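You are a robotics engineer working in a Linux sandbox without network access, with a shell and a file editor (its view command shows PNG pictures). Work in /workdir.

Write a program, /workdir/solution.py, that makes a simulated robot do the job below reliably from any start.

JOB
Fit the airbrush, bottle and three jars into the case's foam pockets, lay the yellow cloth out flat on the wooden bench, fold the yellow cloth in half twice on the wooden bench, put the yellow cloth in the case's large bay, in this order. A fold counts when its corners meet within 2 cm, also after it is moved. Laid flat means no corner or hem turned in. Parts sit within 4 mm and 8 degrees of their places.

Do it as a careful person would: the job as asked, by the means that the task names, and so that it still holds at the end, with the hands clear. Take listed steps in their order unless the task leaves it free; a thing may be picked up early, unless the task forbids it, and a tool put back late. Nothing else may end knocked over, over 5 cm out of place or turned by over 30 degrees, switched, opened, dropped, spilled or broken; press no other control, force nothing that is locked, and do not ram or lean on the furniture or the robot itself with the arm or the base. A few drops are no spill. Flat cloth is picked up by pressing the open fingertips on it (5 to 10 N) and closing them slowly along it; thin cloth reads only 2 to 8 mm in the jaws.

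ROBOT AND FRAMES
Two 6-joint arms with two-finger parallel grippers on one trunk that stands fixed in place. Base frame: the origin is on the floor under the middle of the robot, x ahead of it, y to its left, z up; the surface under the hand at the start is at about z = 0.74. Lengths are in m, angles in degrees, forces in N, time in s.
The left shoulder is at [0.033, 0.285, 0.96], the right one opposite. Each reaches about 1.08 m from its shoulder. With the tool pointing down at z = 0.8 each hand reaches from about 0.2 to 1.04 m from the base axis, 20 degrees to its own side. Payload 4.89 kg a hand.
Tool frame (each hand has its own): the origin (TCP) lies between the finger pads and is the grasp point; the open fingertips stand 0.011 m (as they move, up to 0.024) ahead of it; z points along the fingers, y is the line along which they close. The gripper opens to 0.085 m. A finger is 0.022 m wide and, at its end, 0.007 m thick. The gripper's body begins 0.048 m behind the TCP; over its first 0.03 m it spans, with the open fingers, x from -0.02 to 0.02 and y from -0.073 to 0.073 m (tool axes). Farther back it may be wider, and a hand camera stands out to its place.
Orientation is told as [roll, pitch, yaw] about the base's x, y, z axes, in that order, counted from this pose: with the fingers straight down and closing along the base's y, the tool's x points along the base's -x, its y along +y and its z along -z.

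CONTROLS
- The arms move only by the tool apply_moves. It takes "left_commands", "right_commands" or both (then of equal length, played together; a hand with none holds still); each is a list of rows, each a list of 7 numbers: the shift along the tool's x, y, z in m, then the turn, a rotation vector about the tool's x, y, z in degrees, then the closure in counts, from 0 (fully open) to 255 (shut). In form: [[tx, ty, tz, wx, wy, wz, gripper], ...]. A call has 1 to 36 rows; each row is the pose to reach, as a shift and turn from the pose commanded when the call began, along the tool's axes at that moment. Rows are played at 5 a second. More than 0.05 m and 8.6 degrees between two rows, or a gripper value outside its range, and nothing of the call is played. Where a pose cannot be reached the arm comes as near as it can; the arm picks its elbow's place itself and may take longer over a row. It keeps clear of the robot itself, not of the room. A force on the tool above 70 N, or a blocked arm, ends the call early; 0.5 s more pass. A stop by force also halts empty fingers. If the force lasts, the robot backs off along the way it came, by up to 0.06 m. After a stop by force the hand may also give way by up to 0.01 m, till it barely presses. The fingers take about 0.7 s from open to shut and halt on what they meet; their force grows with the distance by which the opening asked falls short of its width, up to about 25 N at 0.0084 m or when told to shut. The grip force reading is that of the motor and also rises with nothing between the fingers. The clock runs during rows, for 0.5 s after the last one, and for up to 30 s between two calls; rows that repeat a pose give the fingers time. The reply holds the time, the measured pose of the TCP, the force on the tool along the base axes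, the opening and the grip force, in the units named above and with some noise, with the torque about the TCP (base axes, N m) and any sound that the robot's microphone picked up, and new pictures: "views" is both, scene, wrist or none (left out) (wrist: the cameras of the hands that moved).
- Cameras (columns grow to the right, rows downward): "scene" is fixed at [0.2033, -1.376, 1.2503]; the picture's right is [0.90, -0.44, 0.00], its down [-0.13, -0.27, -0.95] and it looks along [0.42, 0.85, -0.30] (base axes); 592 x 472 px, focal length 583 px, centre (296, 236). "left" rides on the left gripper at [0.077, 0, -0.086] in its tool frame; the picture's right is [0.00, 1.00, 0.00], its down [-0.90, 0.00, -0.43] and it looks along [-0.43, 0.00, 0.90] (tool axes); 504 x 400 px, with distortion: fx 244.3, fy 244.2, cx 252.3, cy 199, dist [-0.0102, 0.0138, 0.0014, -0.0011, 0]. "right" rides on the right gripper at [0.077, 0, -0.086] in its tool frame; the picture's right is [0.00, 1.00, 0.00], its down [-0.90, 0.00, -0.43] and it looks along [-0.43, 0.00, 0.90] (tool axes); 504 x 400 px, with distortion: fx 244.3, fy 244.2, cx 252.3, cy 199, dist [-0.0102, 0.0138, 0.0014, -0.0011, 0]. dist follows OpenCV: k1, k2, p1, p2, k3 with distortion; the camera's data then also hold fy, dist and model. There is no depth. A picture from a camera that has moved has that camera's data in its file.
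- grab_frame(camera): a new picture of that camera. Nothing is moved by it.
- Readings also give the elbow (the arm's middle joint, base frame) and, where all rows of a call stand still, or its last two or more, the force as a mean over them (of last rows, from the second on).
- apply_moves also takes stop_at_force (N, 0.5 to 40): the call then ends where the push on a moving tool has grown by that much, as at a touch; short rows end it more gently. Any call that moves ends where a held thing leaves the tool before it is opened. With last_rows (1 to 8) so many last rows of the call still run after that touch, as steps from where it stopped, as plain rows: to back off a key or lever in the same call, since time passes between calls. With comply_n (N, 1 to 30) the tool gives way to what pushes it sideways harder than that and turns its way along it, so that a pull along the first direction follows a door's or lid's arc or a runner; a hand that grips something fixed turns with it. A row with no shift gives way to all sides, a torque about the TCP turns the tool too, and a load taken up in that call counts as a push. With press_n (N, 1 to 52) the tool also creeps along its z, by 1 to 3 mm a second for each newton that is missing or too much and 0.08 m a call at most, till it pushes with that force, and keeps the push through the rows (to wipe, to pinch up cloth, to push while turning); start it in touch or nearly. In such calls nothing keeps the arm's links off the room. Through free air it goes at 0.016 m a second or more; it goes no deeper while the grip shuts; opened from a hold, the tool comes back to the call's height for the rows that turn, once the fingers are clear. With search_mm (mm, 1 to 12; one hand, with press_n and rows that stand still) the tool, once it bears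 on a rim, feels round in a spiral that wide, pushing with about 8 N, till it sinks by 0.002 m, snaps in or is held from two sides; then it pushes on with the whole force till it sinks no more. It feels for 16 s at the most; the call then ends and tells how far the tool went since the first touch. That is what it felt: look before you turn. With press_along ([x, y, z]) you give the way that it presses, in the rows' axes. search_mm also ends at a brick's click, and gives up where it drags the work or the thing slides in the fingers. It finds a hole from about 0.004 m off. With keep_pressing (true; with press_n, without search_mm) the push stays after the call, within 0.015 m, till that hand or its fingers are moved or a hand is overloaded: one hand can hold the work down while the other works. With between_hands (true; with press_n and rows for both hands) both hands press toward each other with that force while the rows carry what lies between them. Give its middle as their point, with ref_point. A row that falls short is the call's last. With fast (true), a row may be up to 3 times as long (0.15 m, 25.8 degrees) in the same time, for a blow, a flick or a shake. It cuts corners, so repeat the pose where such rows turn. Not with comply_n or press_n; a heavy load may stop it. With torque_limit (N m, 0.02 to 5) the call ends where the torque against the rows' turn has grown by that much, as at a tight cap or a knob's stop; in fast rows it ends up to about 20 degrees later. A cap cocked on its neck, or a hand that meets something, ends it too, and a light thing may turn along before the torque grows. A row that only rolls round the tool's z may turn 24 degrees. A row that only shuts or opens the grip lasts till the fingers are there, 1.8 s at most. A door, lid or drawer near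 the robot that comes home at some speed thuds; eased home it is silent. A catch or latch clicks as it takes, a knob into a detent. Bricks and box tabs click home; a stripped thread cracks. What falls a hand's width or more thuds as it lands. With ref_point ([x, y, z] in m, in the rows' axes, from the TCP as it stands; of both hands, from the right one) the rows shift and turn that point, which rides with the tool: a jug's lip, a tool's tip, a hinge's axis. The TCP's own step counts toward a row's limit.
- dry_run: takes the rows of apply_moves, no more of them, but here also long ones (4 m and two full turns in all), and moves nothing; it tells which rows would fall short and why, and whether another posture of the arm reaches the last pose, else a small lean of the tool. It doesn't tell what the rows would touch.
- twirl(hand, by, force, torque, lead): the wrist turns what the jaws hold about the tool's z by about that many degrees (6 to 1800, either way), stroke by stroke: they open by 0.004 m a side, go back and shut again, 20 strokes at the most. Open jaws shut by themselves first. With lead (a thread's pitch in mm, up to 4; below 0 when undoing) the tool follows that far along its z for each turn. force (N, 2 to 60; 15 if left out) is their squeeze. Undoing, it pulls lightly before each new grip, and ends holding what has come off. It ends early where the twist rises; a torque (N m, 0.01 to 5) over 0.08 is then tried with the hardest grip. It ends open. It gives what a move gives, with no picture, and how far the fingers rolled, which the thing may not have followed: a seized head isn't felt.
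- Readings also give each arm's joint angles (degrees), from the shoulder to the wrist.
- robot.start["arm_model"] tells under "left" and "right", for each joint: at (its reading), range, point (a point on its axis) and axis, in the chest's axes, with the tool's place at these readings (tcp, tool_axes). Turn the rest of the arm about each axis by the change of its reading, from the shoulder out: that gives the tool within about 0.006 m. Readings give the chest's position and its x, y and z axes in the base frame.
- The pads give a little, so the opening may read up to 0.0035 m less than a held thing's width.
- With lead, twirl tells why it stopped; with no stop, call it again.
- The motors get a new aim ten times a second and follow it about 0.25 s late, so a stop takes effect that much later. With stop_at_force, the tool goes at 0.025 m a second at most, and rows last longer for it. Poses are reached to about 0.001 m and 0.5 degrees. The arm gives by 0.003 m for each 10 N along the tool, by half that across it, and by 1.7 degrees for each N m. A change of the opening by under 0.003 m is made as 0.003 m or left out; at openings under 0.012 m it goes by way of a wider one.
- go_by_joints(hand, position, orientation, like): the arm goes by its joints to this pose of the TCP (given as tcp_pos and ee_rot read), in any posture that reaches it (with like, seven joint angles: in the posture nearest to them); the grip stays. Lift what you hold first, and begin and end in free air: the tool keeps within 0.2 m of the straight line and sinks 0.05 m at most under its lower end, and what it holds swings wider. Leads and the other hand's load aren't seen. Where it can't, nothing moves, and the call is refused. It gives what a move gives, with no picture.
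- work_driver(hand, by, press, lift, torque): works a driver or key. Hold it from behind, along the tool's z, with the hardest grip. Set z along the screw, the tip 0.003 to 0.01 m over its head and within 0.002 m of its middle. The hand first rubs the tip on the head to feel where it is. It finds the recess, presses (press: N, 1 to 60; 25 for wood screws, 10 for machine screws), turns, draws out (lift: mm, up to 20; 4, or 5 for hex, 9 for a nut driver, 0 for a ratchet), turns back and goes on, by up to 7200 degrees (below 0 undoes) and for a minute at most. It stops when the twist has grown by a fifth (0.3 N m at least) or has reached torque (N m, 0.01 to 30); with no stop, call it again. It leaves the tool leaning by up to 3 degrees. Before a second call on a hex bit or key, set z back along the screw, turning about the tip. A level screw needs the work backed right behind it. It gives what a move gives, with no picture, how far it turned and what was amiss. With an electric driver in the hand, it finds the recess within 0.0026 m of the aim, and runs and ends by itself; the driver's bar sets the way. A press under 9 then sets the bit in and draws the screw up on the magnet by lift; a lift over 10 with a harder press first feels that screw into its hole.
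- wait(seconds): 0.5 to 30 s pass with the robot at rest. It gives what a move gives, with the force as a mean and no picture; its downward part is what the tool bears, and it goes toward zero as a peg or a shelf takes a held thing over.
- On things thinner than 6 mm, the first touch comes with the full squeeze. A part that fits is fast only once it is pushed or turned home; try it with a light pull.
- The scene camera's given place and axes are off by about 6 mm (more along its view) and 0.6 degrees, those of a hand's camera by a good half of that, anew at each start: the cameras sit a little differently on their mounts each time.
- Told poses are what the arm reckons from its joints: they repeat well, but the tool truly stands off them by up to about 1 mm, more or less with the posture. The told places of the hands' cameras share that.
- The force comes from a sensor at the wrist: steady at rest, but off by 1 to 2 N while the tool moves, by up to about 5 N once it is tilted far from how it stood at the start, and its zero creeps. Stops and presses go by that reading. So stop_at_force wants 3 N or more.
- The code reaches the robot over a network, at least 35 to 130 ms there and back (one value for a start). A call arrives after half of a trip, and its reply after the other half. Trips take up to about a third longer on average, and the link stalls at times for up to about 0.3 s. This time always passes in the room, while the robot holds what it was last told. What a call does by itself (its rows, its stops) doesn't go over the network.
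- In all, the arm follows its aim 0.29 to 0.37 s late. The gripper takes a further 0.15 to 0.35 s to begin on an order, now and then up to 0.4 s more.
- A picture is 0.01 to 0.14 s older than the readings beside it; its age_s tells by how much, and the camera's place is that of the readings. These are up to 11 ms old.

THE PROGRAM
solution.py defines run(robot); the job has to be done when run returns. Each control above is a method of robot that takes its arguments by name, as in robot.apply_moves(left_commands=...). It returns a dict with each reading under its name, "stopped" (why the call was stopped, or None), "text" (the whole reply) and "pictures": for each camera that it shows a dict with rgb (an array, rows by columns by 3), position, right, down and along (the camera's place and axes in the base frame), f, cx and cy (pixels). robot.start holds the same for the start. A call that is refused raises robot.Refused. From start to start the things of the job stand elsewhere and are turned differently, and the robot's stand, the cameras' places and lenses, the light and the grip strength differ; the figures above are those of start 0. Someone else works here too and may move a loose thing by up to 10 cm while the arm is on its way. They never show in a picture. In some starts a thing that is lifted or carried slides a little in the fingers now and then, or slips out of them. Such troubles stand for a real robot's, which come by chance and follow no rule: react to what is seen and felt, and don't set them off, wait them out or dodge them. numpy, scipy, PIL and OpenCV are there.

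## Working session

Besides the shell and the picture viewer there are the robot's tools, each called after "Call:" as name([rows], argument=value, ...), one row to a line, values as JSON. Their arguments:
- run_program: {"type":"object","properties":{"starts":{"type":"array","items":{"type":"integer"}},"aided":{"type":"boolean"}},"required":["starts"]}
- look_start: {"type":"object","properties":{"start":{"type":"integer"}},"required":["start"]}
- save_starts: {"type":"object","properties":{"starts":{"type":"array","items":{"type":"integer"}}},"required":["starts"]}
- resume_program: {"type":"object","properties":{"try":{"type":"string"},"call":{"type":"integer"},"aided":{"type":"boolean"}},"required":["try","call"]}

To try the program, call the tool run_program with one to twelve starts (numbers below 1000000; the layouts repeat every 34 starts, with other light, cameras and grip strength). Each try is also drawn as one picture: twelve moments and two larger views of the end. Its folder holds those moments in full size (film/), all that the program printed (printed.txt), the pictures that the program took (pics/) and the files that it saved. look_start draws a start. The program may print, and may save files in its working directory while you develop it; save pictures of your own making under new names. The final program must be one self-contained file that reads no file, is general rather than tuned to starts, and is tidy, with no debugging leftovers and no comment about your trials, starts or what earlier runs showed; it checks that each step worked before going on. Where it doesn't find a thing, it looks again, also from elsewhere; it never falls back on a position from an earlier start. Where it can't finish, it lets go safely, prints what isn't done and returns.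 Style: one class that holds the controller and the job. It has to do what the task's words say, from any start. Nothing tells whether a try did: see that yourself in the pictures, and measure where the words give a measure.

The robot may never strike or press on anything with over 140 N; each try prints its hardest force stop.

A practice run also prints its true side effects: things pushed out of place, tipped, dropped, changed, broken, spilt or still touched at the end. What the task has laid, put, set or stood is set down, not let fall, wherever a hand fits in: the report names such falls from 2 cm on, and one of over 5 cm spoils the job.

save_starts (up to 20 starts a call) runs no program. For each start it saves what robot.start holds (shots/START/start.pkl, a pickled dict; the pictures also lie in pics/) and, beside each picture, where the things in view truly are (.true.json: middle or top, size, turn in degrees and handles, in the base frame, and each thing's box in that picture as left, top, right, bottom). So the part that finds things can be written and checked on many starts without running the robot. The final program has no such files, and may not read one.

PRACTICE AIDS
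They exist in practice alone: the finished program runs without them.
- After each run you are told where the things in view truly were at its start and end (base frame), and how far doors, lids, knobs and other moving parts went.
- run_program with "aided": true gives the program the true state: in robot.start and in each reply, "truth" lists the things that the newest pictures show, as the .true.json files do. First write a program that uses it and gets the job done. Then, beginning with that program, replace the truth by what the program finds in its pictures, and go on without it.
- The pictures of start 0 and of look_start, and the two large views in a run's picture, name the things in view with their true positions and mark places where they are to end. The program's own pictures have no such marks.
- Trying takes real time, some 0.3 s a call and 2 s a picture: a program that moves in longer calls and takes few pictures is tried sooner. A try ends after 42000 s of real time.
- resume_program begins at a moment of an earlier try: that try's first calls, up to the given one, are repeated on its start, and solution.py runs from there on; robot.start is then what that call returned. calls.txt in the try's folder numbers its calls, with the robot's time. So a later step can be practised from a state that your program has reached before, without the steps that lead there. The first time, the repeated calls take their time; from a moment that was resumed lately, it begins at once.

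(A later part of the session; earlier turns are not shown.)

```bash
cd /workdir && cat src/75_lay.py
```

```text
    # ------------------------------------------------------------------ pinching and laying

    def footing(self, place, R, opening):
        """The pose in which fingers that come down at a place meet something, and how far a fingertip is off the ground then."""
        points = at_height(place, 0) + finger_points(opening) @ R.T
        boxes = [box for name, box in self.boxes.items() if name not in ("case", "shirt")] + case_boxes(self.case)
        z = max(self.top - points[:, 2].min(), *((box.top - points[:, 2])[outside(box, points) < 0.003].max(initial=0) for box in boxes))
        fingertips = place + np.outer([1, -1], R[:, 1]) * (opening + 0.007) / 2
        return (at_height(place, z), R), z - finger_reach(opening) - self.ground(fingertips).min()

    def grip_choices(self, places, opening, level=True):
        """Poses for hands that close along given directions at given places, the roomiest first."""
        found = []
        for flips in itertools.product((-90, 90), repeat=len(places)):
            stands = {hand: self.footing(p, tool(yaw=heading(closing) + flip), opening) for (hand, (p, closing)), flip in zip(places.items(), flips)}
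            grips = {hand: pose for hand, (pose, _) in stands.items()}
            between = self.apart(self.others_parked(grips))
            if min(between, *(self.room(hand, *lifted(grips[hand], z), margin=2.0) for hand in grips for z in (0, 0.13))) > 0.004:
                if not level or all(off < 0.001 for _, off in stands.values()):
                    roll = sum(max(abs(self.posture(hand, *grips[hand]).joints[5]) - 100, 0) for hand in grips)
                    found.append((min(between, 0.1) - 0.001 * roll, grips))
        return [grips for _, grips in sorted(found, key=lambda entry: -entry[0])]

    def press(self, hands, force):
        self.play({hand: [self.pose(hand)] * 6 for hand in hands}, press_n=force)

    def touch_down(self, grips, opening, force):
        """Sets open fingertips on the cloth."""
        self.come({hand: lifted(pose, 0.025) for hand, pose in grips.items()}, opening)
        self.move({hand: [lifted(pose, 0.006)] for hand, pose in grips.items()}, speed=0.025, stop_at_force=6)
        self.press(grips, force)

    def rub(self, hands, openings, shift, force, rows):
        """Takes the jaws from one opening to another and the hands along, with the fingertips pressed down all the while."""
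        shares = np.clip(np.arange(rows + 2) / rows, 0, 1)
        widths = np.interp(shares, [0, 1], openings)
        ways = [(t, finger_reach(openings[0]) - finger_reach(width)) for t, width in zip(shares, widths)]
        self.play({hand: [(self.pose(hand)[0] + t * shift + sink * self.pose(hand)[1][:, 2], self.pose(hand)[1]) for t, sink in ways[:1] + ways[:-1]]
                   for hand in hands}, {hand: [self.counts(width) for width in widths] for hand in hands}, press_n=force)

    def pinch(self, grips, opening, force=8, drift=0.0):
        """Pinches the lying cloth and lifts it a little; False where a hand has got none."""
        self.touch_down(grips, opening, force)
        self.rub(grips, (opening, 0.0), drift, force, self.pinch_rows)
        self.shift(list(grips), 0.025 * UP, speed=0.06)
        return all(HOLDS_CLOTH < self.opening(hand) < 0.014 for hand in grips)

    pinch_rows = 10
    outer_only = False

    def land(self, hands, back=0.0):
        """Lowers shut fingers onto the cloth that they hold, moving back over the last of the way."""
        ways = {}
        for hand in hands:
            p, R = self.pose(hand)
            z = self.ground(p, 0.012) + FINGER_REACH + 0.005
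            ways[hand] = [(at_height(p, min(p[2], z + 0.026)), R), (at_height(p + back, z), R)]
        self.move(ways, speed=0.05)

    def unpinch(self, hands):
        """Undoes a pinch that went wrong."""
        self.land(hands)
        self.press(hands, 5)
        self.rub(hands, (0.0, PINCH), 0.0, 5, 4)
        self.rise(hands)

    def smooth_out(self, out):
        """Sets the held hem down, pointing toward out, and draws its pleats flat."""
        self.land(HANDS, -0.025 * out)
        if self.outer_only:
            self.move({hand: [leaned(self.pose(hand), 0.0, out, 7)] for hand in HANDS})
        self.press(HANDS, 4 if self.outer_only else 6)
        self.rub(HANDS, (0.0, 0.062), 0.076 * out, 4 if self.outer_only else 6, 11)
        self.rise(HANDS)

    def release(self, hands, out, opening=0.044):
        """Lets the laid cloth go, the hands moving toward out so that the fingers behind don't rub over it."""
        share = np.linspace(0, 1, 5)[[1, 2, 3, 4, 4]]
        self.play({hand: [(self.pose(hand)[0] + t * opening / 2 * out, self.pose(hand)[1]) for t in share] for hand in hands},
                  {hand: [self.counts(min(1.5 * t, 1) * opening) for t in share] for hand in hands})
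        self.rise(hands)

    @staticmethod
    def in_frame(poses, facing):
        """Poses as seen from their middle, looking in a direction."""
        frame, middle = turn(UP, facing), np.mean([p for p, _ in poses.values()], axis=0)
        return {hand: (frame.T @ (p - middle) * [1, 1, 0], frame.T @ R) for hand, (p, R) in poses.items()}

    def drag_way(self, lay):
        """Waypoints that lay down cloth hanging so deep under the fingers, trailing as they move out to their end."""
        frame, depth, touch = turn(UP, lay.out), lay.depth, lay.depth + FINGER_REACH
        steps = [(-depth - lay.slide, touch + 0.03, lay.lean), (-depth - lay.slide + 0.005, touch + 0.012, lay.lean),
                 (-depth, touch - 0.02, lay.lean), (-0.02, lay.height + 0.008, 0), (0.0, lay.height, 0)]
        return {hand: [(at_height(lay.end + frame @ (p + [x, 0, 0]), self.ground(lay.end + frame @ p, 0.015) + z),
                        frame @ turn([0, 1, 0], lean) @ R) for x, z, lean in steps] for hand, (p, R) in lay.hold.items()}

    def plan_lay(self, holds, outline, depth, final=True, slide=0.07, height=0.032, course=0):
        """Finds where to lay the cloth; or None.

        Each way to hold it gives the hands' poses and the heading in which it may be dragged from them. The outline is
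        seen from the hands' middle, looking that way. Unless the lay is final, the cloth may lie on the board."""
        grid, found = self.bench_grid(0.0125), []
        off_all, off_tall, off_tall_on_way = self.free_map(), self.free_map(0.02), self.free_map(0.02, edge=False)
        for (grips, facing), out in itertools.product(holds, range(-180, 180, 10)):
            hold, frame, ends = self.in_frame(grips, facing), turn(UP, out), grid
            if abs(wrap(out - facing)) > 125 or (len(hold) == 2 and unit(frame @ hold["left"][0])[1] < -0.01):
                continue
            for hand, (p, _) in hold.items():
                ends = ends[self.within_reach(hand, ends + frame @ (p + [0.05, 0, 0]), 0.31, 0.9)
                            & self.within_reach(hand, ends + frame @ (p - [depth + slide, 0, 0]), 0.3, 0.92)]
            lying = ends[:, None] + outline @ frame.T
            clear = off_all(lying).min(axis=1)
            gap = np.minimum(clear if final else off_tall(lying).min(axis=1), off_tall_on_way(lying - slide * toward(out)).min(axis=1) + 0.02)
            merit = (np.minimum(gap, 0.04) + 0.1 * np.minimum(clear, 0.08) + 0.2 * np.minimum(off_all(lying - 0.09 * toward(out)).min(axis=1), 0)
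                     - (0.008 + course / 3000) * abs(np.sin(np.radians(out - course))) - 4e-5 * abs(wrap(out - facing))
                     - 0.03 * np.linalg.norm(lying.mean(axis=1)[:, :2] - [0.62, 0], axis=1))
            found += [(merit[k] - 1e-4 * lean, Record(grips=grips, hold=hold, end=ends[k], out=out, swing=wrap(out - facing), gap=gap[k], depth=depth,
                                                      slide=slide, height=height, lean=lean))
                      for k in np.argsort(-merit)[:15:3] for lean in (0, 22)]
        return next((lay for _, lay in sorted(found, key=lambda entry: -entry[0])[:120] if self.can_lay(lay)), None)

    def can_lay(self, lay):
        rows = {hand: [lifted(lay.grips[hand], 0.03), *points, lifted((points[-1][0] + 0.05 * toward(lay.out), points[-1][1]), 0.12)]
                for hand, points in self.drag_way(lay).items()}
        return self.leeway({hand: rows.get(hand, [self.park(hand)] * 7) for hand in HANDS}) > 0.006

    def carry_to(self, goals):
        """Carries the cloth to where the hands are at their goals, turning two hands as one."""
        if len(goals) == 1:
            return self.move({hand: [goal] for hand, goal in goals.items()}, speed=0.13, turn_speed=30)
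        start = {hand: self.pose(hand) for hand in HANDS}
        middles = [(poses["left"][0] + poses["right"][0]) / 2 for poses in (start, goals)]
        lines = [poses["left"][0] - poses["right"][0] for poses in (start, goals)]
        swing = wrap(heading(lines[1]) - heading(lines[0]))
        ways = {hand: Rotation.from_matrix(start[hand][1].T @ turn(UP, -swing) @ goals[hand][1]).as_rotvec() for hand in HANDS}
        targets = {hand: [] for hand in HANDS}
        for t in np.linspace(0, 1, 2 + int(abs(swing) / 15))[1:]:
            line = toward(heading(lines[0]) + t * swing) * (norm(lines[0]) + t * (norm(lines[1]) - norm(lines[0])))
            for hand in HANDS:
                targets[hand].append((middles[0] + t * (middles[1] - middles[0]) + self.side(hand) * line / 2,
                                      turn(UP, t * swing) @ start[hand][1] @ Rotation.from_rotvec(t * ways[hand]).as_matrix()))
        return self.move(targets, speed=0.16, turn_speed=34)

    def drag(self, lay):
        """Lays the hanging cloth down."""
        points = self.drag_way(lay)
        self.carry_to({hand: way[0] for hand, way in points.items()})
        self.cloth_at = lay.end - lay.depth / 2 * toward(lay.out)
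        self.keep_hold(points)
        self.move({hand: way[1:] for hand, way in points.items()}, speed=0.11)
        self.keep_hold(points)
```

```bash
cd /workdir && cat src/00_head.py src/09_shape.py src/10_class.py
```

```text
"""Packs an airbrush kit into its case, then spreads, folds and stows the yellow cloth."""
import itertools
from types import SimpleNamespace as Record

import cv2
import numpy as np
from scipy import ndimage, optimize
from scipy.spatial.transform import Rotation

HANDS = ("left", "right")
OTHER = {"left": "right", "right": "left"}
UP = np.array([0.0, 0.0, 1.0])
TOOL_DOWN = np.diag([-1.0, 1.0, -1.0])
FULL_OPENING = 0.0853
CAMERA_PLACE = np.array([0.077, 0.0, -0.086])
HAND_BALLS = np.array([[0.08, 0, -0.095, 0.032], [0.05, 0, -0.125, 0.03], [0, 0.045, -0.06, 0.028],
                       [0, -0.045, -0.06, 0.028], [0, 0.035, -0.01, 0.022], [0, -0.035, -0.01, 0.022],
                       [0, 0, 0.005, 0.02]])
FINGER_REACH = 0.0238
CLEAR_HEIGHT = 0.15
# Straight pieces of the open gripper's outline as its own camera sees it: one half, tool axes, mm.
GRIPPER_EDGES = np.array([[9.1, -43.1, 9.0, 9.2, -47.8, 9.1], [-10.9, -42.4, -25.7, -10.9, -42.5, 8.4],
                          [-9.1, -42.9, 11.0, 5.4, -42.8, 11.0], [-11.0, -45.4, -27.0, -11.0, -42.3, -27.0],
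                          [17.2, -21.7, -58.7, 17.1, -29.1, -50.1], [11.0, -7.2, -49.7, 10.9, -13.6, -49.6],
                          [10.9, -0.6, -51.6, 10.6, -6.0, -50.0], [7.7, -55.1, -9.7, 7.7, -55.1, -24.6],
                          [8.4, -58.4, -32.6, 7.9, -65.3, -34.6]]).reshape(-1, 2, 3) / 1000

BENCH_SIZE = (0.79, 1.19)
BOARD_SIZE = (0.2, 0.24, 0.008)
MAP_STEP, SHAPE_STEP = 0.004, 0.0015
SURVEY_STOPS, SURVEY_HEIGHT = [(0.4, 0.36, -0.16), (0.56, 0.3, -0.24), (0.72, 0.36, -0.16)], 0.33

# The case in its own axes: the origin under its middle, the large bay toward +y.
CASE_SIZE = (0.2386, 0.3426, 0.0315)
BAY_MIDDLE, BAY_SIZE = np.array([0.0, 0.066, 0.004]), (0.232, 0.204)
FOAM_TOP, POCKET_FLOOR = 0.0245, 0.0135
ROUND_POCKETS = [(0.0838, -0.0677, 0.0199), (0.0239, -0.0657, 0.0164), (-0.0319, -0.0657, 0.0164), (-0.0877, -0.0657, 0.0164)]
AIRBRUSH_POCKET = np.array([
    (-81.7, -138), (-81.7, -121.2), (-52.7, -121.2), (-52.7, -95.8), (-33.1, -95.8), (-33.1, -121.2), (-18.6, -121.2),
    (-18.6, -111.4), (-7, -111.4), (-7, -121.2), (3.1, -121.2), (3.1, -103.7), (30.8, -103.7), (30.8, -121.2),
    (71.8, -121.2), (71.8, -138), (30.8, -138), (30.8, -155.5), (3.1, -155.5), (3.1, -138), (-3, -138), (-3, -163.5),
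    (-22.9, -163.5), (-22.9, -138)]) / 1000

CASE_SHARE = 0.32
PACK_STEPS = 26

CLOTH_SIDE = 0.33
HANG_HEIGHT = 0.52
HOLDS_CLOTH = 0.0007
CLOTH_STEPS = 40
PINCH = 0.05
HEM_IN, SIDE_IN, FOLD_IN = 0.014, 0.016, 0.022
MOST_PUSH = 0.038


class Trouble(Exception):
    """A step that can't be done."""


def unit(v):
    v = np.asarray(v, float)
    return v / max(np.linalg.norm(v), 1e-12)


def norm(v):
    return float(np.linalg.norm(v))


def wrap(degrees):
    return (degrees + 180.0) % 360.0 - 180.0


def turn(axis, degrees):
    return Rotation.from_rotvec(unit(axis) * degrees, degrees=True).as_matrix()


def tool(roll=0.0, pitch=0.0, yaw=0.0):
    """Tool axes (as columns) for an orientation as the robot tells it."""
    return Rotation.from_euler("xyz", [roll, pitch, yaw], degrees=True).as_matrix() @ TOOL_DOWN


def heading(v):
    return float(np.degrees(np.arctan2(v[1], v[0])))


def toward(degrees):
    return np.array([np.cos(np.radians(degrees)), np.sin(np.radians(degrees)), 0.0])


def at_height(p, z):
    return np.array([p[0], p[1], z], float)


def finger_reach(opening):
    """How far the fingertips stand ahead of the TCP."""
    return float(np.interp(opening, [0, 0.02, 0.04, 0.055, 0.07, FULL_OPENING], [FINGER_REACH, 0.0237, 0.0225, 0.0202, 0.0165, 0.011]))


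def angle_about(axis, a, b):
    """Angle from a to b round the axis."""
    a, b = a - axis * (a @ axis), b - axis * (b @ axis)
    return float(np.degrees(np.arctan2(axis @ np.cross(a, b), a @ b)))


def gap_between(balls, others):
    return float(np.min(np.linalg.norm(balls[:, None, :3] - others[None, :, :3], axis=2) - balls[:, 3:] - others[:, 3]))


def box_at(middle, yaw, size, top, rounding=0.0):
    return Record(middle=at_height(middle, 0), yaw=yaw, half=np.array(size[:2]) / 2 - rounding, top=top, rounding=rounding)


def outside(box, points):
    """Level distance of points from an upright box, below zero inside it."""
    local = np.abs((np.asarray(points)[..., :2] - box.middle[:2]) @ turn(UP, box.yaw)[:2, :2]) - box.half
    return np.linalg.norm(np.maximum(local, 0), axis=-1) + np.minimum(local.max(axis=-1), 0) - box.rounding


def placed(frame, pose):
    """A pose that is given in a frame's axes, in the axes that the frame is given in."""
    return frame[0] + frame[1] @ pose[0], frame[1] @ pose[1]


def relative(frame, pose):
    return frame[1].T @ (pose[0] - frame[0]), frame[1].T @ pose[1]


def backed(pose, distance):
    """A tool pose, drawn back along the fingers."""
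    return pose[0] - distance * pose[1][:, 2], pose[1]


def lifted(pose, height):
    return pose[0] + height * UP, pose[1]


def degrees_between(a, b):
    return float(np.degrees(np.arccos(np.clip(unit(a) @ unit(b), -1, 1))))


def yellowness(view):
    """How much of each pixel the yellow cloth fills, from 0 to 1."""
    mask, pale = yellow(view) & view.seen, 1 - np.exp(view.blue)
    if mask.sum() < 100:
        return np.zeros(mask.shape)
    return np.maximum(np.clip(pale / np.median(pale[mask]), 0, 1) * grown(mask, 2), ~grown(~mask, 2))


def cloth_shape(views, z, around, reach=0.33):
    """The cloth's outline on a level, near a place; None where the views don't show it.

    The rim's points are in order; those that border on what is hidden aren't sure."""
    grid = np.stack(np.mgrid[-reach:reach:SHAPE_STEP, -reach:reach:SHAPE_STEP, 0:1], axis=-1)[:, :, 0] + at_height(around, 0)
    level = from_above(views, yellowness, z, grid)
    found = patches(np.nan_to_num(level) > 0.5, 0.001 / SHAPE_STEP ** 2)
    if not found:
        return None
    mask = ndimage.binary_fill_holes(found[0])
    column, row = max(cv2.findContours(mask.astype(np.uint8), cv2.RETR_EXTERNAL, cv2.CHAIN_APPROX_NONE)[0], key=len)[:, 0].T
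    hidden = grown(np.pad(np.isnan(level), 1, constant_values=True), 3)[1:-1, 1:-1]
    rim = ndimage.gaussian_filter1d(grid[row, column], 0.8, axis=0, mode="wrap")
    return Record(rim=rim, sure=~hidden[row, column], inner=grid[mask], middle=grid[mask].mean(axis=0), area=mask.sum() * SHAPE_STEP ** 2,
                  shade=lambda points: np.log(from_above(views, lambda view: view.light, z, points)))


def tips(shape):
    """The outline's pointed places: each with its direction, its angle, and how straight its two sides are."""
    rim, count = shape.rim, len(shape.rim)
    near, far = (int(length / SHAPE_STEP / 1.1) for length in (0.008, 0.04))
    before, after = np.roll(rim, far, axis=0) - rim, np.roll(rim, -far, axis=0) - rim
    bulge = np.cross(before, after)[:, 2] * np.sign(np.cross(rim - shape.middle, before)[:, 2].sum())
    angle = np.degrees(np.arctan2(bulge, (before * after).sum(axis=1))) % 360 + 1e-6 * np.arange(count)
    found = []
    for k in np.flatnonzero((angle < 135) & (angle == ndimage.minimum_filter1d(angle, 2 * far + 1, mode="wrap")) & shape.sure):
        sides = [rim[(k + way * np.arange(near, far + near)) % count] for way in (-1, 1)]
        ways = [unit(side[-4:].mean(axis=0) - side[:4].mean(axis=0)) for side in sides]
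        crooked = max(np.abs(np.cross(side - side.mean(axis=0), way)[:, 2]).max() for side, way in zip(sides, ways))
        crossing = meet([side.mean(axis=0) for side in sides], ways)[0]
        blunt = float(np.linalg.norm(rim - crossing, axis=1).min())
        found.append(Record(p=crossing if blunt < 0.008 else rim[k], out=-unit(ways[0] + ways[1]), angle=degrees_between(*ways),
                            flaw=blunt + 2 * crooked))
    return found


def bounds(shape):
    """The rectangle that the outline follows best: its middle, axes and size, and how far the outline strays from it."""
    points = shape.rim[shape.sure]
    middle, size, yaw = cv2.minAreaRect((1000 * shape.rim[:, :2]).astype(np.float32))
    box = lambda x: box_at(x[:2], x[2], x[3:], 0)
    x = optimize.least_squares(lambda x: outside(box(x), points), [*np.divide(middle, 1000), yaw, *np.divide(size, 1000)],
                               loss="soft_l1", f_scale=0.001, x_scale=[1, 1, 300, 1, 1]).x
    axes, strays = turn(UP, x[2]), outside(box(x), points)
    corners = at_height(x, 0) + np.array([(1, 1, 0), (-1, 1, 0), (-1, -1, 0), (1, -1, 0)]) * [x[3], x[4], 0] / 2 @ axes.T
    return Record(middle=at_height(x, 0), axes=axes, size=x[3:] + SHAPE_STEP, corners=corners, excess=float(strays.max()), lack=float(-strays.min()),
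                  blunt=np.linalg.norm(points - corners[:, None], axis=2).min(axis=1))


def hanging_tip(views, rise):
    """The lowest corner of hanging cloth, from views all round in axes whose z points down; None where they don't show it.

    Gives its length, the place to take it so far above its tip, and the level direction in which it lies there."""
    masks = [(patches(yellow(view) & view.seen, 1500) or [None])[0] for view in views]
    if any(mask is None for mask in masks):
        return None
    sights = [rays(view, np.argwhere(mask)[:, ::-1]) for view, mask in zip(views, masks)]
    origins = np.array([view.origin for view in views])
    lowest = np.array([unit(d[d[:, 2] > d[:, 2].max() - 0.005].mean(axis=0)) for d in sights])
    misses = lambda p: np.linalg.norm(np.cross(p - origins, lowest), axis=1)
    groups = [list(group) for size in (2, 3, 4) for group in itertools.combinations(range(len(views)), size)]
    tip = min((meet(origins[group], lowest[group])[0] for group in groups), key=lambda p: np.minimum(misses(p), 0.009).sum() + 0.1 * misses(p).sum())
    across, middles, widths = [], [], []
    for origin, d in zip(origins, sights):
        ahead = unit((tip - origin) * [1, 1, 0])
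        points = origin + d * ((tip - origin) @ ahead / (d @ ahead))[:, None] - tip
        across.append(np.cross(UP, ahead))
        band = np.append(points[(np.abs(points[:, 2] + rise) < 0.002) & (np.abs(points @ across[-1]) < 0.06)] @ across[-1], 0)
        middles.append((band.max() + band.min()) / 2)
        widths.append(np.ptp(band))
    x, y, _ = np.transpose(across)
    _, even, odd = np.linalg.lstsq(np.c_[np.ones(len(x)), x * x - y * y, 2 * x * y], np.square(widths), rcond=None)[0]
    return Record(length=tip[2], grip=tip + np.linalg.lstsq(across, middles, rcond=None)[0] - rise * UP,
                  along=toward(heading([even, odd]) / 2), miss=float(np.sort(misses(tip))[-2]))


def roughness(tip):
    return tip.flaw + 2e-4 * abs(tip.angle - 90)


def sides(shape):
    """The outline's sides from corner to corner, each with how far it is from being one whole, flat hem."""
    found = []
    for a, b in itertools.combinations(tips(shape), 2):
        length, line = norm(a.p - b.p), unit(b.p - a.p)
        if 0.25 < length < 0.36 and 55 < degrees_between(a.out, b.out) < 125:
            inward = np.cross(UP, line) * np.sign(np.cross(UP, line) @ (shape.middle - a.p))
            along, inside = ((shape.rim - a.p) @ np.transpose([line, inward])).T
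            bow = np.abs(inside[(np.abs(along - length / 2) < length / 2 - 0.03) & (inside < 0.07)]).max(initial=0)
            band = a.p + np.moveaxis(np.mgrid[0.008:length - 0.008:0.003, 0.006:0.045:0.003], 0, -1) @ [line, inward]
            steps = np.abs(np.diff(ndimage.gaussian_filter(shape.shade(band), [2, 0.6]), axis=1))
            ruffle = np.nan_to_num(steps, nan=0.02).max(axis=1).mean()
            fault = (max(abs(length - 0.334) - 0.004, 0) + 0.3 * max(ruffle - 0.017, 0) + 0.3 * max(bow - 0.004, 0)
                     + sum(max(tip.flaw - 0.006, 0) + 4e-4 * max(abs(tip.angle - 90) - 4, 0) for tip in (a, b)))
            found.append(Record(ends=(a, b), middle=(a.p + b.p) / 2, inward=inward, length=length, fault=fault))
    return found


def halfway(shape, point, way):
    """The point midway between the two hems that a line through a point crosses."""
    near = shape.rim[np.abs((shape.rim - point) @ np.cross(UP, way)) < 0.012]
    offsets = (near - point) @ way
    return point + way * (np.median(offsets[offsets > 0]) + np.median(offsets[offsets < 0])) / 2


def neat(shape, folds, lays):
    """Whether the outline is that of the cloth lying flat, or folded so many times; less strictly after many lays."""
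    box, slack = bounds(shape), 1 + 0.15 * max(lays - 4, 0)
    wanted = CLOTH_SIDE * np.array([(1, 1), (0.5, 1), (0.5, 0.5)][folds])
    off = np.sort(box.size) - wanted
    if folds:
        return bool(off.max() < 0.016 * slack and off.min() > -0.03 * slack and max(box.excess, box.lack) < 0.018 * slack)
    return bool(off.max() < 0.015 and off.min() > -0.01 * slack and max(box.excess, box.lack) < 0.008 * slack and box.blunt.max() < 0.011 * slack)


def rim_of(corners):
    """Points round a level polygon."""
    corners = np.c_[corners, np.zeros(len(corners))]
    return np.vstack([corners, along_lines(np.stack([corners, np.roll(corners, -1, axis=0)], axis=1), 0.03)[0]])


def oblong(behind, length, width):
    return rim_of([(-behind, width / 2), (-behind, -width / 2), (length - behind, -width / 2), (length - behind, width / 2)])


def squared(pose, line):
    """A pose turned about the vertical, the shorter way, till its jaws close square to a line."""
    return pose[0], turn(UP, wrap(2 * (heading(line) - heading(pose[1][:, 0]))) / 2) @ pose[1]



def on_edge(edge, R, out, lean, opening=0.0):
    """The pose of a hand that is leaned toward out, with the end of its other side's pad at edge."""
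    axes = turn(np.cross(UP, out), lean) @ R
    return edge - axes @ [0, -np.sign(R[:, 1] @ out) * opening / 2, finger_reach(opening)], axes


def leaned(pose, opening, low, degrees):
    """A pose leaned about its fingertips, so that their side toward low comes down first."""
    (p, R), reach = pose, finger_reach(opening) * UP
    axes = turn(np.cross(UP, low), degrees) @ R
    lowest = lambda axes: ((finger_points(opening) - reach) @ axes[2]).min()
    return p + (R - axes) @ reach + (lowest(R) - lowest(axes)) * UP, axes

class Job:
    """The robot's controller and the job that it does."""

    def __init__(self, robot):
        self.robot = robot
        self.reading = dict(robot.start)
        self.closure = {hand: 0 for hand in HANDS}
        self.mount = {camera: np.zeros(6) for camera in HANDS + ("scene",)}
        self.wood = {}
        self.top = 0.74
        self.bench = Record(near=-9.0, far=9.0, right=-9.0, left=9.0)
        self.boxes = {}
        self.heap = None
        self.case = None
        self.parts = []
        self.packed = set()
        self.held_width = 0.0
        self.homes = {}
        self.cloth_at = None
        self.bitten = []
        self.holding = None
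        self.led = np.zeros(3)
        self.tugged = False
        self.pleat = 0.0
        self.arms = {}
        for hand in HANDS:
            self.measure_arm(hand)
```

```bash
cd /workdir && cat src/20_arm.py src/30_motion.py src/40_look.py
```

```text
    # ------------------------------------------------------------------ arm geometry

    def measure_arm(self, hand):
        model = self.robot.start["arm_model"][hand]
        chest = np.array(self.robot.start["chest position"])
        real = [0, 1, 3, 4, 5, 6]
        point = np.array(model["point"])[real] + chest
        axis = np.array(model["axis"])[real]
        tcp, axes = np.array(model["tcp"]) + chest, np.array(model["tool_axes"]).T
        across = unit(axis[1] * [1, 1, 0])
        ahead = np.cross(across, UP)
        in_plane = lambda v: np.hypot(v @ ahead, v[2])
        arm = Record(base=point[0], side=float((point[4] - point[0]) @ across),
                     upper=in_plane(point[2] - point[1]), fore=in_plane(point[3] - point[2]),
                     wrist=abs((point[5] - point[4]) @ axis[4]), hand=float((tcp - point[4]) @ axes[:, 2]),
                     limits=np.array(model["range"])[real], zero=np.zeros(6),
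                     sign=np.sign([axis[0][2], 1, 1, axis[3] @ across, axis[4] @ ahead, axis[5] @ axes[:, 2]]))
        self.arms[hand] = arm
        arm.zero = np.array(model["at"])[real] - self.posture(hand, tcp, axes, wrapped=False).joints

    def posture(self, hand, p, R, wrapped=True):
        """Elbow-up joint angles and link ends for a tool pose; None where it is out of reach."""
        arm = self.arms[hand]
        z = R[:, 2]
        centre = p - arm.hand * z
        span = norm((centre - arm.base)[:2])
        if span < abs(arm.side) + 0.08:
            return None
        swing = heading(centre - arm.base) - np.degrees(np.arcsin(arm.side / span))
        ahead, across = toward(swing), toward(swing + 90)
        link = unit(np.cross(z, across))
        wrist = centre - arm.wrist * link - arm.side * across
        out, rise = (wrist - arm.base) @ ahead, wrist[2] - arm.base[2]
        cos_bend = (out ** 2 + rise ** 2 - arm.upper ** 2 - arm.fore ** 2) / (2 * arm.upper * arm.fore)
        if abs(cos_bend) > 1:
            return None
        bend = np.arccos(cos_bend)
        lift = np.arctan2(rise, out) + np.arctan2(arm.fore * np.sin(bend), arm.upper + arm.fore * cos_bend)
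        elbow = arm.base + arm.upper * (np.cos(lift) * ahead + np.sin(lift) * UP)
        dip = angle_about(across, ahead, link) + np.degrees(lift - bend)
        joints = arm.zero + arm.sign * [swing, -np.degrees(lift), np.degrees(bend), dip,
                                        angle_about(link, np.cross(across, link), z),
                                        angle_about(z, link, -R[:, 0])]
        if wrapped:
            middle = arm.limits.mean(axis=1)
            joints = middle + wrap(joints - middle)
        return Record(joints=joints, elbow=elbow, wrist=wrist, knuckle=centre - arm.wrist * link, centre=centre,
                      across=across, link=link)

    def outline(self, hand, p, R, margin=4.0):
        """The arm at a pose as balls (x, y, z, radius), from the shoulder out; None where the pose is awkward."""
        arm, q = self.arms[hand], self.posture(hand, p, R)
        if q is None or np.any(q.joints < arm.limits[:, 0] + margin) or np.any(q.joints > arm.limits[:, 1] - margin):
            return None
        if q.joints[2] < 2 + 3 * margin or abs(q.joints[4] - 90) > 72:
            return None
        side, z = arm.side * q.across, R[:, 2]
        links = [(arm.base + side, q.elbow + side, 0.06, 5), (q.elbow, q.wrist, 0.055, 7),
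                 (q.wrist, q.knuckle, 0.05, 3), (q.knuckle - 0.015 * q.link, q.centre, 0.048, 3),
                 (q.centre - 0.015 * z, p - 0.09 * z, 0.047, 5)]
        balls = [np.c_[np.linspace(a, b, count), np.full(count, radius)] for a, b, radius, count in links]
        return np.vstack(balls + [np.c_[p + HAND_BALLS[:, :3] @ R.T, HAND_BALLS[:, 3]]])

    def room(self, hand, p, R, margin=4.0):
        """Clearance of the arm from the bench, what stands on it, the walls and the robot; -1 if out of reach."""
        balls = self.outline(hand, p, R, margin)
        if balls is None:
            return -1.0
        x, y, z, radius = balls[8:-3].T
        gaps = [z - self.top, np.maximum(x - 0.17, z - 0.9), self.bench.left - y, self.bench.far - x]
        gaps += [np.hypot(np.maximum(outside(box, balls[8:-3]), 0), np.maximum(z - box.top, 0)) for box in self.boxes.values()]
        upper_arm, wrist = balls[:4], balls[15:]
        return float(min(np.min(np.array(gaps) - radius), gap_between(upper_arm, wrist)))

    def apart(self, poses):
        """Clearance between the two arms; a hand that isn't named stays where it is."""
        balls = [self.outline(hand, *poses.get(hand, self.pose(hand)), margin=-2.0) for hand in HANDS]
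        return -1.0 if balls[0] is None or balls[1] is None else gap_between(*balls)

    def within_arms(self, poses):
        """The poses, shifted toward the robot or away from it by as little as it takes to give the arms room."""
        tries = ({hand: (p + [shift, 0, 0], R) for hand, (p, R) in poses.items()} for shift in sorted(np.arange(-0.2, 0.1, 0.02), key=abs))
        return next((moved for moved in tries if min(self.room(hand, *moved[hand]) for hand in moved) > 0.005), poses)

    def leeway(self, rows):
        """The least clearance of any kind along planned rows; -1 where a wrist would have to unwind."""
        total = len(next(iter(rows.values())))
        least, rolls = 1.0, None
        for k in sorted({*range(0, total, 1 + total // 12), total - 1}):
            poses = {hand: rows[hand][k] for hand in rows}
            least = min(least, self.apart(poses), *(self.room(hand, *poses[hand], margin=2.0) for hand in poses))
            if least <= -1:
                break
            before, rolls = rolls, np.array([self.posture(hand, *poses[hand]).joints[5] for hand in poses])
            if before is not None and np.abs(rolls - before).max() > 180:
                return -1.0
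        return least

    # ------------------------------------------------------------------ motion

    def pose(self, hand):
        return np.array(self.reading[hand + "_tcp_pos"], float), tool(*self.reading[hand + "_ee_rot"])

    def opening(self, hand):
        return float(self.reading[hand + "_gripper_width"])

    def force(self, hand):
        return np.array(self.reading[hand + "_ft_force"], float)

    def between(self, hand, start, end):
        """The straight way from one pose to another, rolling the wrist the way that its range allows."""
        (p0, R0), (p1, R1) = start, end
        local = R0.T @ R1
        axis = np.cross(UP, local[:, 2])
        swing = unit(axis) * np.degrees(np.arctan2(norm(axis), local[2, 2]))
        twist = heading((Rotation.from_rotvec(-swing, degrees=True).as_matrix() @ local)[:, 0])
        place = lambda t, roll: (p0 + t * (p1 - p0),
                                 R0 @ Rotation.from_rotvec(t * swing, degrees=True).as_matrix() @ turn(UP, t * roll))
        postures = [self.posture(hand, *place(t, twist)) for t in np.linspace(0, 1, 9)]
        rolls = np.array([q.joints[5] for q in postures if q is not None])
        if len(rolls) > 1:
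            extra = (rolls[-1] - rolls[0]) - wrap(np.diff(rolls)).sum()
            twist += 360.0 * round(extra / 360.0) * self.arms[hand].sign[5]
        return (lambda t: place(t, twist)), norm(p1 - p0), norm(swing), abs(twist)

    def plan(self, targets, speed, turn_speed=38.0):
        """Poses, row by row, that take the hands through their waypoints together, easing in and out."""
        legs = {}
        for hand, points in targets.items():
            points = [self.pose(hand)] + list(points)
            legs[hand] = [self.between(hand, a, b) for a, b in zip(points, points[1:])]
        count = max(len(leg) for leg in legs.values())
        lasts = [max(max(leg[k][1] / speed, np.hypot(leg[k][2], leg[k][3]) / turn_speed, 1e-4)
                     for leg in legs.values() if k < len(leg)) for k in range(count)]
        ends = np.concatenate([[0], np.cumsum(lasts)])
        steps = int(np.ceil(ends[-1] * 5))
        pace = np.array([0.5] + [1.0] * (steps - 1) + [0.5, 0.15]) if steps > 1 else np.array([0.8, 0.2])
        rows = {hand: [] for hand in targets}
        for moment in np.cumsum(pace) / pace.sum() * ends[-1]:
            k = int(min(np.searchsorted(ends, moment, side="right") - 1, count - 1))
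            for hand, leg in legs.items():
                rows[hand].append(leg[k][0](min((moment - ends[k]) / lasts[k], 1.0)) if k < len(leg) else leg[-1][0](1.0))
        return rows

    def play(self, poses, closures=None, **options):
        """Plays rows of absolute poses; True where all of them were played."""
        total = len(next(iter(poses.values())))
        calls = int(np.ceil(total / 36))
        origin = {hand: self.pose(hand) for hand in poses}
        for chunk in np.array_split(np.arange(total), calls):
            commands = {}
            for hand, rows in poses.items():
                p0, R0 = origin[hand]
                grips = (closures or {}).get(hand) or [self.closure[hand]] * total
                commands[hand + "_commands"] = [
                    [*map(float, R0.T @ (rows[k][0] - p0)),
                     *map(float, Rotation.from_matrix(R0.T @ rows[k][1]).as_rotvec(degrees=True)), int(grips[k])]
                    for k in chunk]
                origin[hand] = rows[chunk[-1]]
                self.closure[hand] = int(grips[chunk[-1]])
            reply = self.robot.apply_moves(**commands, **options)
            self.reading.update(reply)
            if reply["stopped"] or "out of reach" in reply["text"]:
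                return False
        return True

    def move(self, targets, speed=0.22, opening=None, turn_speed=38.0, **options):
        """Takes each hand in targets through its list of poses; the jaws go to the opening on the way."""
        if opening is not None:
            for hand in targets:
                self.closure[hand] = self.counts(opening)
        return self.play(self.plan(targets, speed, turn_speed), **options)

    def hurry(self, targets, **options):
        """A brisk move, for empty hands in free air."""
        return self.move(targets, speed=0.38, turn_speed=70.0, fast=True, **options)

    def travel(self, goals, brisk=False, **options):
        """Takes the hands to their goals by the first of a few ways that keeps clear of everything."""
        raised = lambda pose, z: (at_height(pose[0], max(pose[0][2], self.top + z)), pose[1])
        ways = [[{hand: [goal] for hand, goal in goals.items()}]]
        for z in (0.18, 0.3):
            ways.append([{hand: [raised(self.pose(hand), z), raised(goal, z), goal] for hand, goal in goals.items()}])
        ways.append([{hand: [raised(self.pose(hand), 0.18), self.park(hand), raised(goal, 0.18), goal]
                      for hand, goal in goals.items()}])
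        best = None
        for way in ways:
            least = self.leeway(self.plan(way[0], 0.22))
            if best is None or least > best[0] + 0.003:
                best = (least, way[0])
            if least > 0.012:
                break
        return self.hurry(best[1], **options) if brisk else self.move(best[1], **options)

    def park(self, hand):
        x, y, yaw = {"left": (0.42, 0.42, -45), "right": (0.4, -0.56, 20)}[hand]
        return np.array([x, y, self.top + 0.28]), tool(yaw=yaw)

    @staticmethod
    def side(hand):
        return 1 if hand == "left" else -1

    def idle(self):
        return [hand for hand in HANDS if hand != self.holding]

    def others_parked(self, poses):
        """The poses, and the parking place for an idle hand that has none."""
        return {**{hand: self.park(hand) for hand in self.idle()}, **poses}

    def come(self, poses, opening):
        """Brings empty hands to their poses from above."""
        self.rise(self.idle())
        self.closure.update({hand: self.counts(opening) for hand in poses})
        over = {hand: (at_height(p, max(p[2], self.top + CLEAR_HEIGHT)), R) for hand, (p, R) in poses.items()}
        self.travel(self.others_parked(over), brisk=True)
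        if any(over[hand][0][2] > poses[hand][0][2] + 0.001 for hand in poses):
            self.move({hand: [pose] for hand, pose in poses.items()}, speed=0.09)

    def rise(self, hands):
        """Takes hands straight up, till they are clear of all that is on the bench."""
        low = [hand for hand in hands if self.pose(hand)[0][2] < self.top + CLEAR_HEIGHT - 0.005]
        if low:
            self.move({hand: [(at_height(self.pose(hand)[0], self.top + CLEAR_HEIGHT), self.pose(hand)[1])] for hand in low}, speed=0.15)

    def go(self, hand, p=None, R=None, **options):
        here, axes = self.pose(hand)
        return self.move({hand: [(here if p is None else np.asarray(p, float), axes if R is None else R)]}, **options)

    def shift(self, hands, by, **options):
        return self.move({hand: [(self.pose(hand)[0] + by, self.pose(hand)[1])] for hand in hands}, **options)

    @staticmethod
    def counts(opening):
        return int(round(np.clip(255 * (1 - opening / FULL_OPENING), 0, 255)))

    def jaws(self, hands, opening, rows=1, **options):
        """Takes the jaws to an opening, over so many rows."""
        closures = {hand: [round(c) for c in np.linspace(self.closure[hand], self.counts(opening), rows + 1)[1:]]
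                    for hand in hands}
        return self.play({hand: [self.pose(hand)] * rows for hand in hands}, closures, **options)

    def put_down(self):
        """Sets down whatever the hands hold, where they are, and takes them clear."""
        hands = [hand for hand in HANDS if self.closure[hand] == 255 and self.opening(hand) > HOLDS_CLOTH]
        down_to = lambda z: {hand: [(at_height(self.pose(hand)[0], min(self.pose(hand)[0][2], self.top + z)), self.pose(hand)[1])] for hand in hands}
        if hands:
            self.move(down_to(0.17), speed=0.12)
            self.move(down_to(FINGER_REACH + 0.004), speed=0.025, stop_at_force=5)
            self.jaws(hands, max(map(self.opening, hands)) + 0.025, rows=3)
        self.holding = None
        self.rise(HANDS)

    def rest(self, seconds=0.5):
        self.reading.update(self.robot.wait(seconds=seconds))

    # ------------------------------------------------------------------ looking

    def look(self, camera):
        """A new view, with the camera's place corrected and the robot marked as hiding what is behind it."""
        self.rest()
        view = remounted(as_view(self.robot.grab_frame(camera=camera)["pictures"][camera]), self.mount[camera])
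        round_one = np.vstack([RING[::3], 0.7 * (RING[::3] + UP), 0.7 * (RING[::3] - UP), UP, -UP])
        for hand in HANDS:
            p, R = self.pose(hand)
            hide(view, [p + body @ R.T for body in gripper_bodies(self.opening(hand))])
            balls = self.outline(hand, p, R, margin=-2.0)
            if hand != camera and balls is not None:
                hide(view, [ball[:3] + 1.15 * ball[3] * round_one for ball in balls[:-3]])
        return add_colours(view, self.wood[camera]) if camera in self.wood else view

    def sweep(self, stops, height):
        """Views from both hands' cameras; each stop gives how far ahead they stand and how far to the side each does."""
        self.rise(HANDS)
        views = []
        for x, *sides in stops:
            self.travel({hand: (np.array([x, min(y, self.bench.left - 0.16), self.top + height]), tool()) for hand, y in zip(HANDS, sides)},
                        brisk=True, opening=FULL_OPENING)
            views += [self.look(hand) for hand in HANDS]
        return views

    def calibrate(self):
        """Finds how the hands' cameras sit on their mounts, and how they show the wood."""
        told = [in_tool_axes(as_view(self.robot.start["pictures"][hand]), self.pose(hand)) for hand in HANDS]
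        views = self.sweep(SURVEY_STOPS[:0:-1], SURVEY_HEIGHT)
        for k, hand in enumerate(HANDS):
            self.mount[hand] = mount_error([told[k]] + [Record(**{**vars(told[k]), "rgb": view.rgb}) for view in views[k::2]])[0]
            self.wood[hand] = wood_colour(views[k::2], self.top)
        self.wood["scene"] = wood_colour([self.look("scene")], self.top)

    def survey(self):
        """Maps the bench and the larger things on it; gives the views."""
        views = self.sweep(SURVEY_STOPS, SURVEY_HEIGHT)
        self.bench = find_bench(views, self.top)
        grid = self.bench.grid
        wood = np.nan_to_num(from_above(views, lambda view: tinted(view, "wood"), self.top, grid)) > 0.55
        self.bench.bare = MAP_STEP * ndimage.distance_transform_edt(np.pad(closed(wood, 1), 1))[1:-1, 1:-1]
        self.heap = find_heap(views, yellow, self.top, 0.075, grid)
        found = {"board": find_board(views, self.top, grid),
                 "shirt": find_heap(views, lambda view: tinted(view, "teal"), self.top, 0.07, grid)}
        self.boxes.update({name: box for name, box in found.items() if box})
        self.cloth_at = at_height(self.heap.middle, self.top) if self.heap else None
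        guess = spot_case(views, self.top, grid)
        if guess is not None:
            self.note_case(views, guess, (6, 4, 2, 2))
        self.homes = {**{name: box.middle for name, box in self.boxes.items()}, **self.homes}
        return views

    def note_case(self, views, guess, *tries):
        """Measures the case's place, given a guess; False where the views don't show it there."""
        (x, y, yaw), share = max((fit_case(views, self.top, guess, reaches) for reaches in tries), key=lambda fit: fit[1])
        if share > CASE_SHARE:
            self.case = np.array([x, y, self.top]), turn(UP, yaw)
            self.boxes["case"] = box_at((x, y), yaw, CASE_SIZE, self.top + CASE_SIZE[2])
        return share > CASE_SHARE

    def check_case(self, views, covering=()):
        """Measures the case anew in close views, leaving out what parts cover."""
        views = [Record(**{**vars(view), "seen": view.seen.copy()}) for view in views]
        for view in views:
            hide(view, [body for part in [*covering, *self.packed_parts()] for body in part_bodies(part)])
        return self.note_case(views, [*self.case[0][:2], heading(self.case[1][:, 0])], (3, 2, 2), (6, 3, 2), (12, 6, 3, 2))

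    def over(self, point, height, aheads, unlike=()):
        """The idle hand that looks at a point best, and its poses for that, with the fingers so far beyond the point.

        The camera is kept off the sides from which it has looked already."""
        best = None
        for lean, hand, yaw in itertools.product((0, 14, 26), self.idle(), range(-180, 180, 30)):
            frame = at_height(point, self.top), turn(np.cross(UP, [0.3, 0, 0] - at_height(point, 0)), lean)
            poses = [placed(frame, ((height - self.top + 0.001 * lean) * UP + ahead * toward(yaw), tool(yaw=yaw))) for ahead in aheads]
            gap = min(min(self.room(hand, *pose), self.apart(self.others_parked({hand: pose}))) for pose in poses)
            merit = (min(gap, 0.015) - 3e-4 * lean - 0.004 * norm(point - self.arms[hand].base)
                     - 1e-5 * degrees_between(poses[0][1][:, 0], self.pose(hand)[1][:, 0])
                     - 0.006 * sum(degrees_between(poses[0][1][:, 0], side) < 75 for side in unlike))
            if best is None or merit > best[0]:
                best = (merit, gap, hand, poses)
        if best[1] < 0:
            raise Trouble("a place is out of the cameras' reach")
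        return best[2:]

    def close_up(self, point, height):
        hand, poses = self.over(point, height, (0.06, -0.04))
        self.come({hand: poses[0]}, FULL_OPENING)
        views = [self.look(hand)]
        self.move({hand: poses[1:]}, speed=0.12)
        return views + [self.look(hand)]

    def see_cloth(self, height=0.41, looks=3):
        """The cloth's outline, from as many views as it takes to show all of it."""
        views, sides = [], []
        for _ in range(looks):
            hand, (pose,) = self.over(self.cloth_at, self.top + height, (-0.01,), sides)
            self.come({hand: pose}, FULL_OPENING)
            views.append(self.look(hand))
            sides.append(pose[1][:, 0])
            shape = cloth_shape(views, self.ground(self.cloth_at, -0.004) + 0.002, self.cloth_at)
            if shape is None or shape.sure.mean() < 0.1:
                self.cloth_at = None
                raise Trouble("the cloth isn't where it was")
            self.cloth_at = at_height(shape.middle, self.top)
            if shape.sure.all():
                break
        return shape
```

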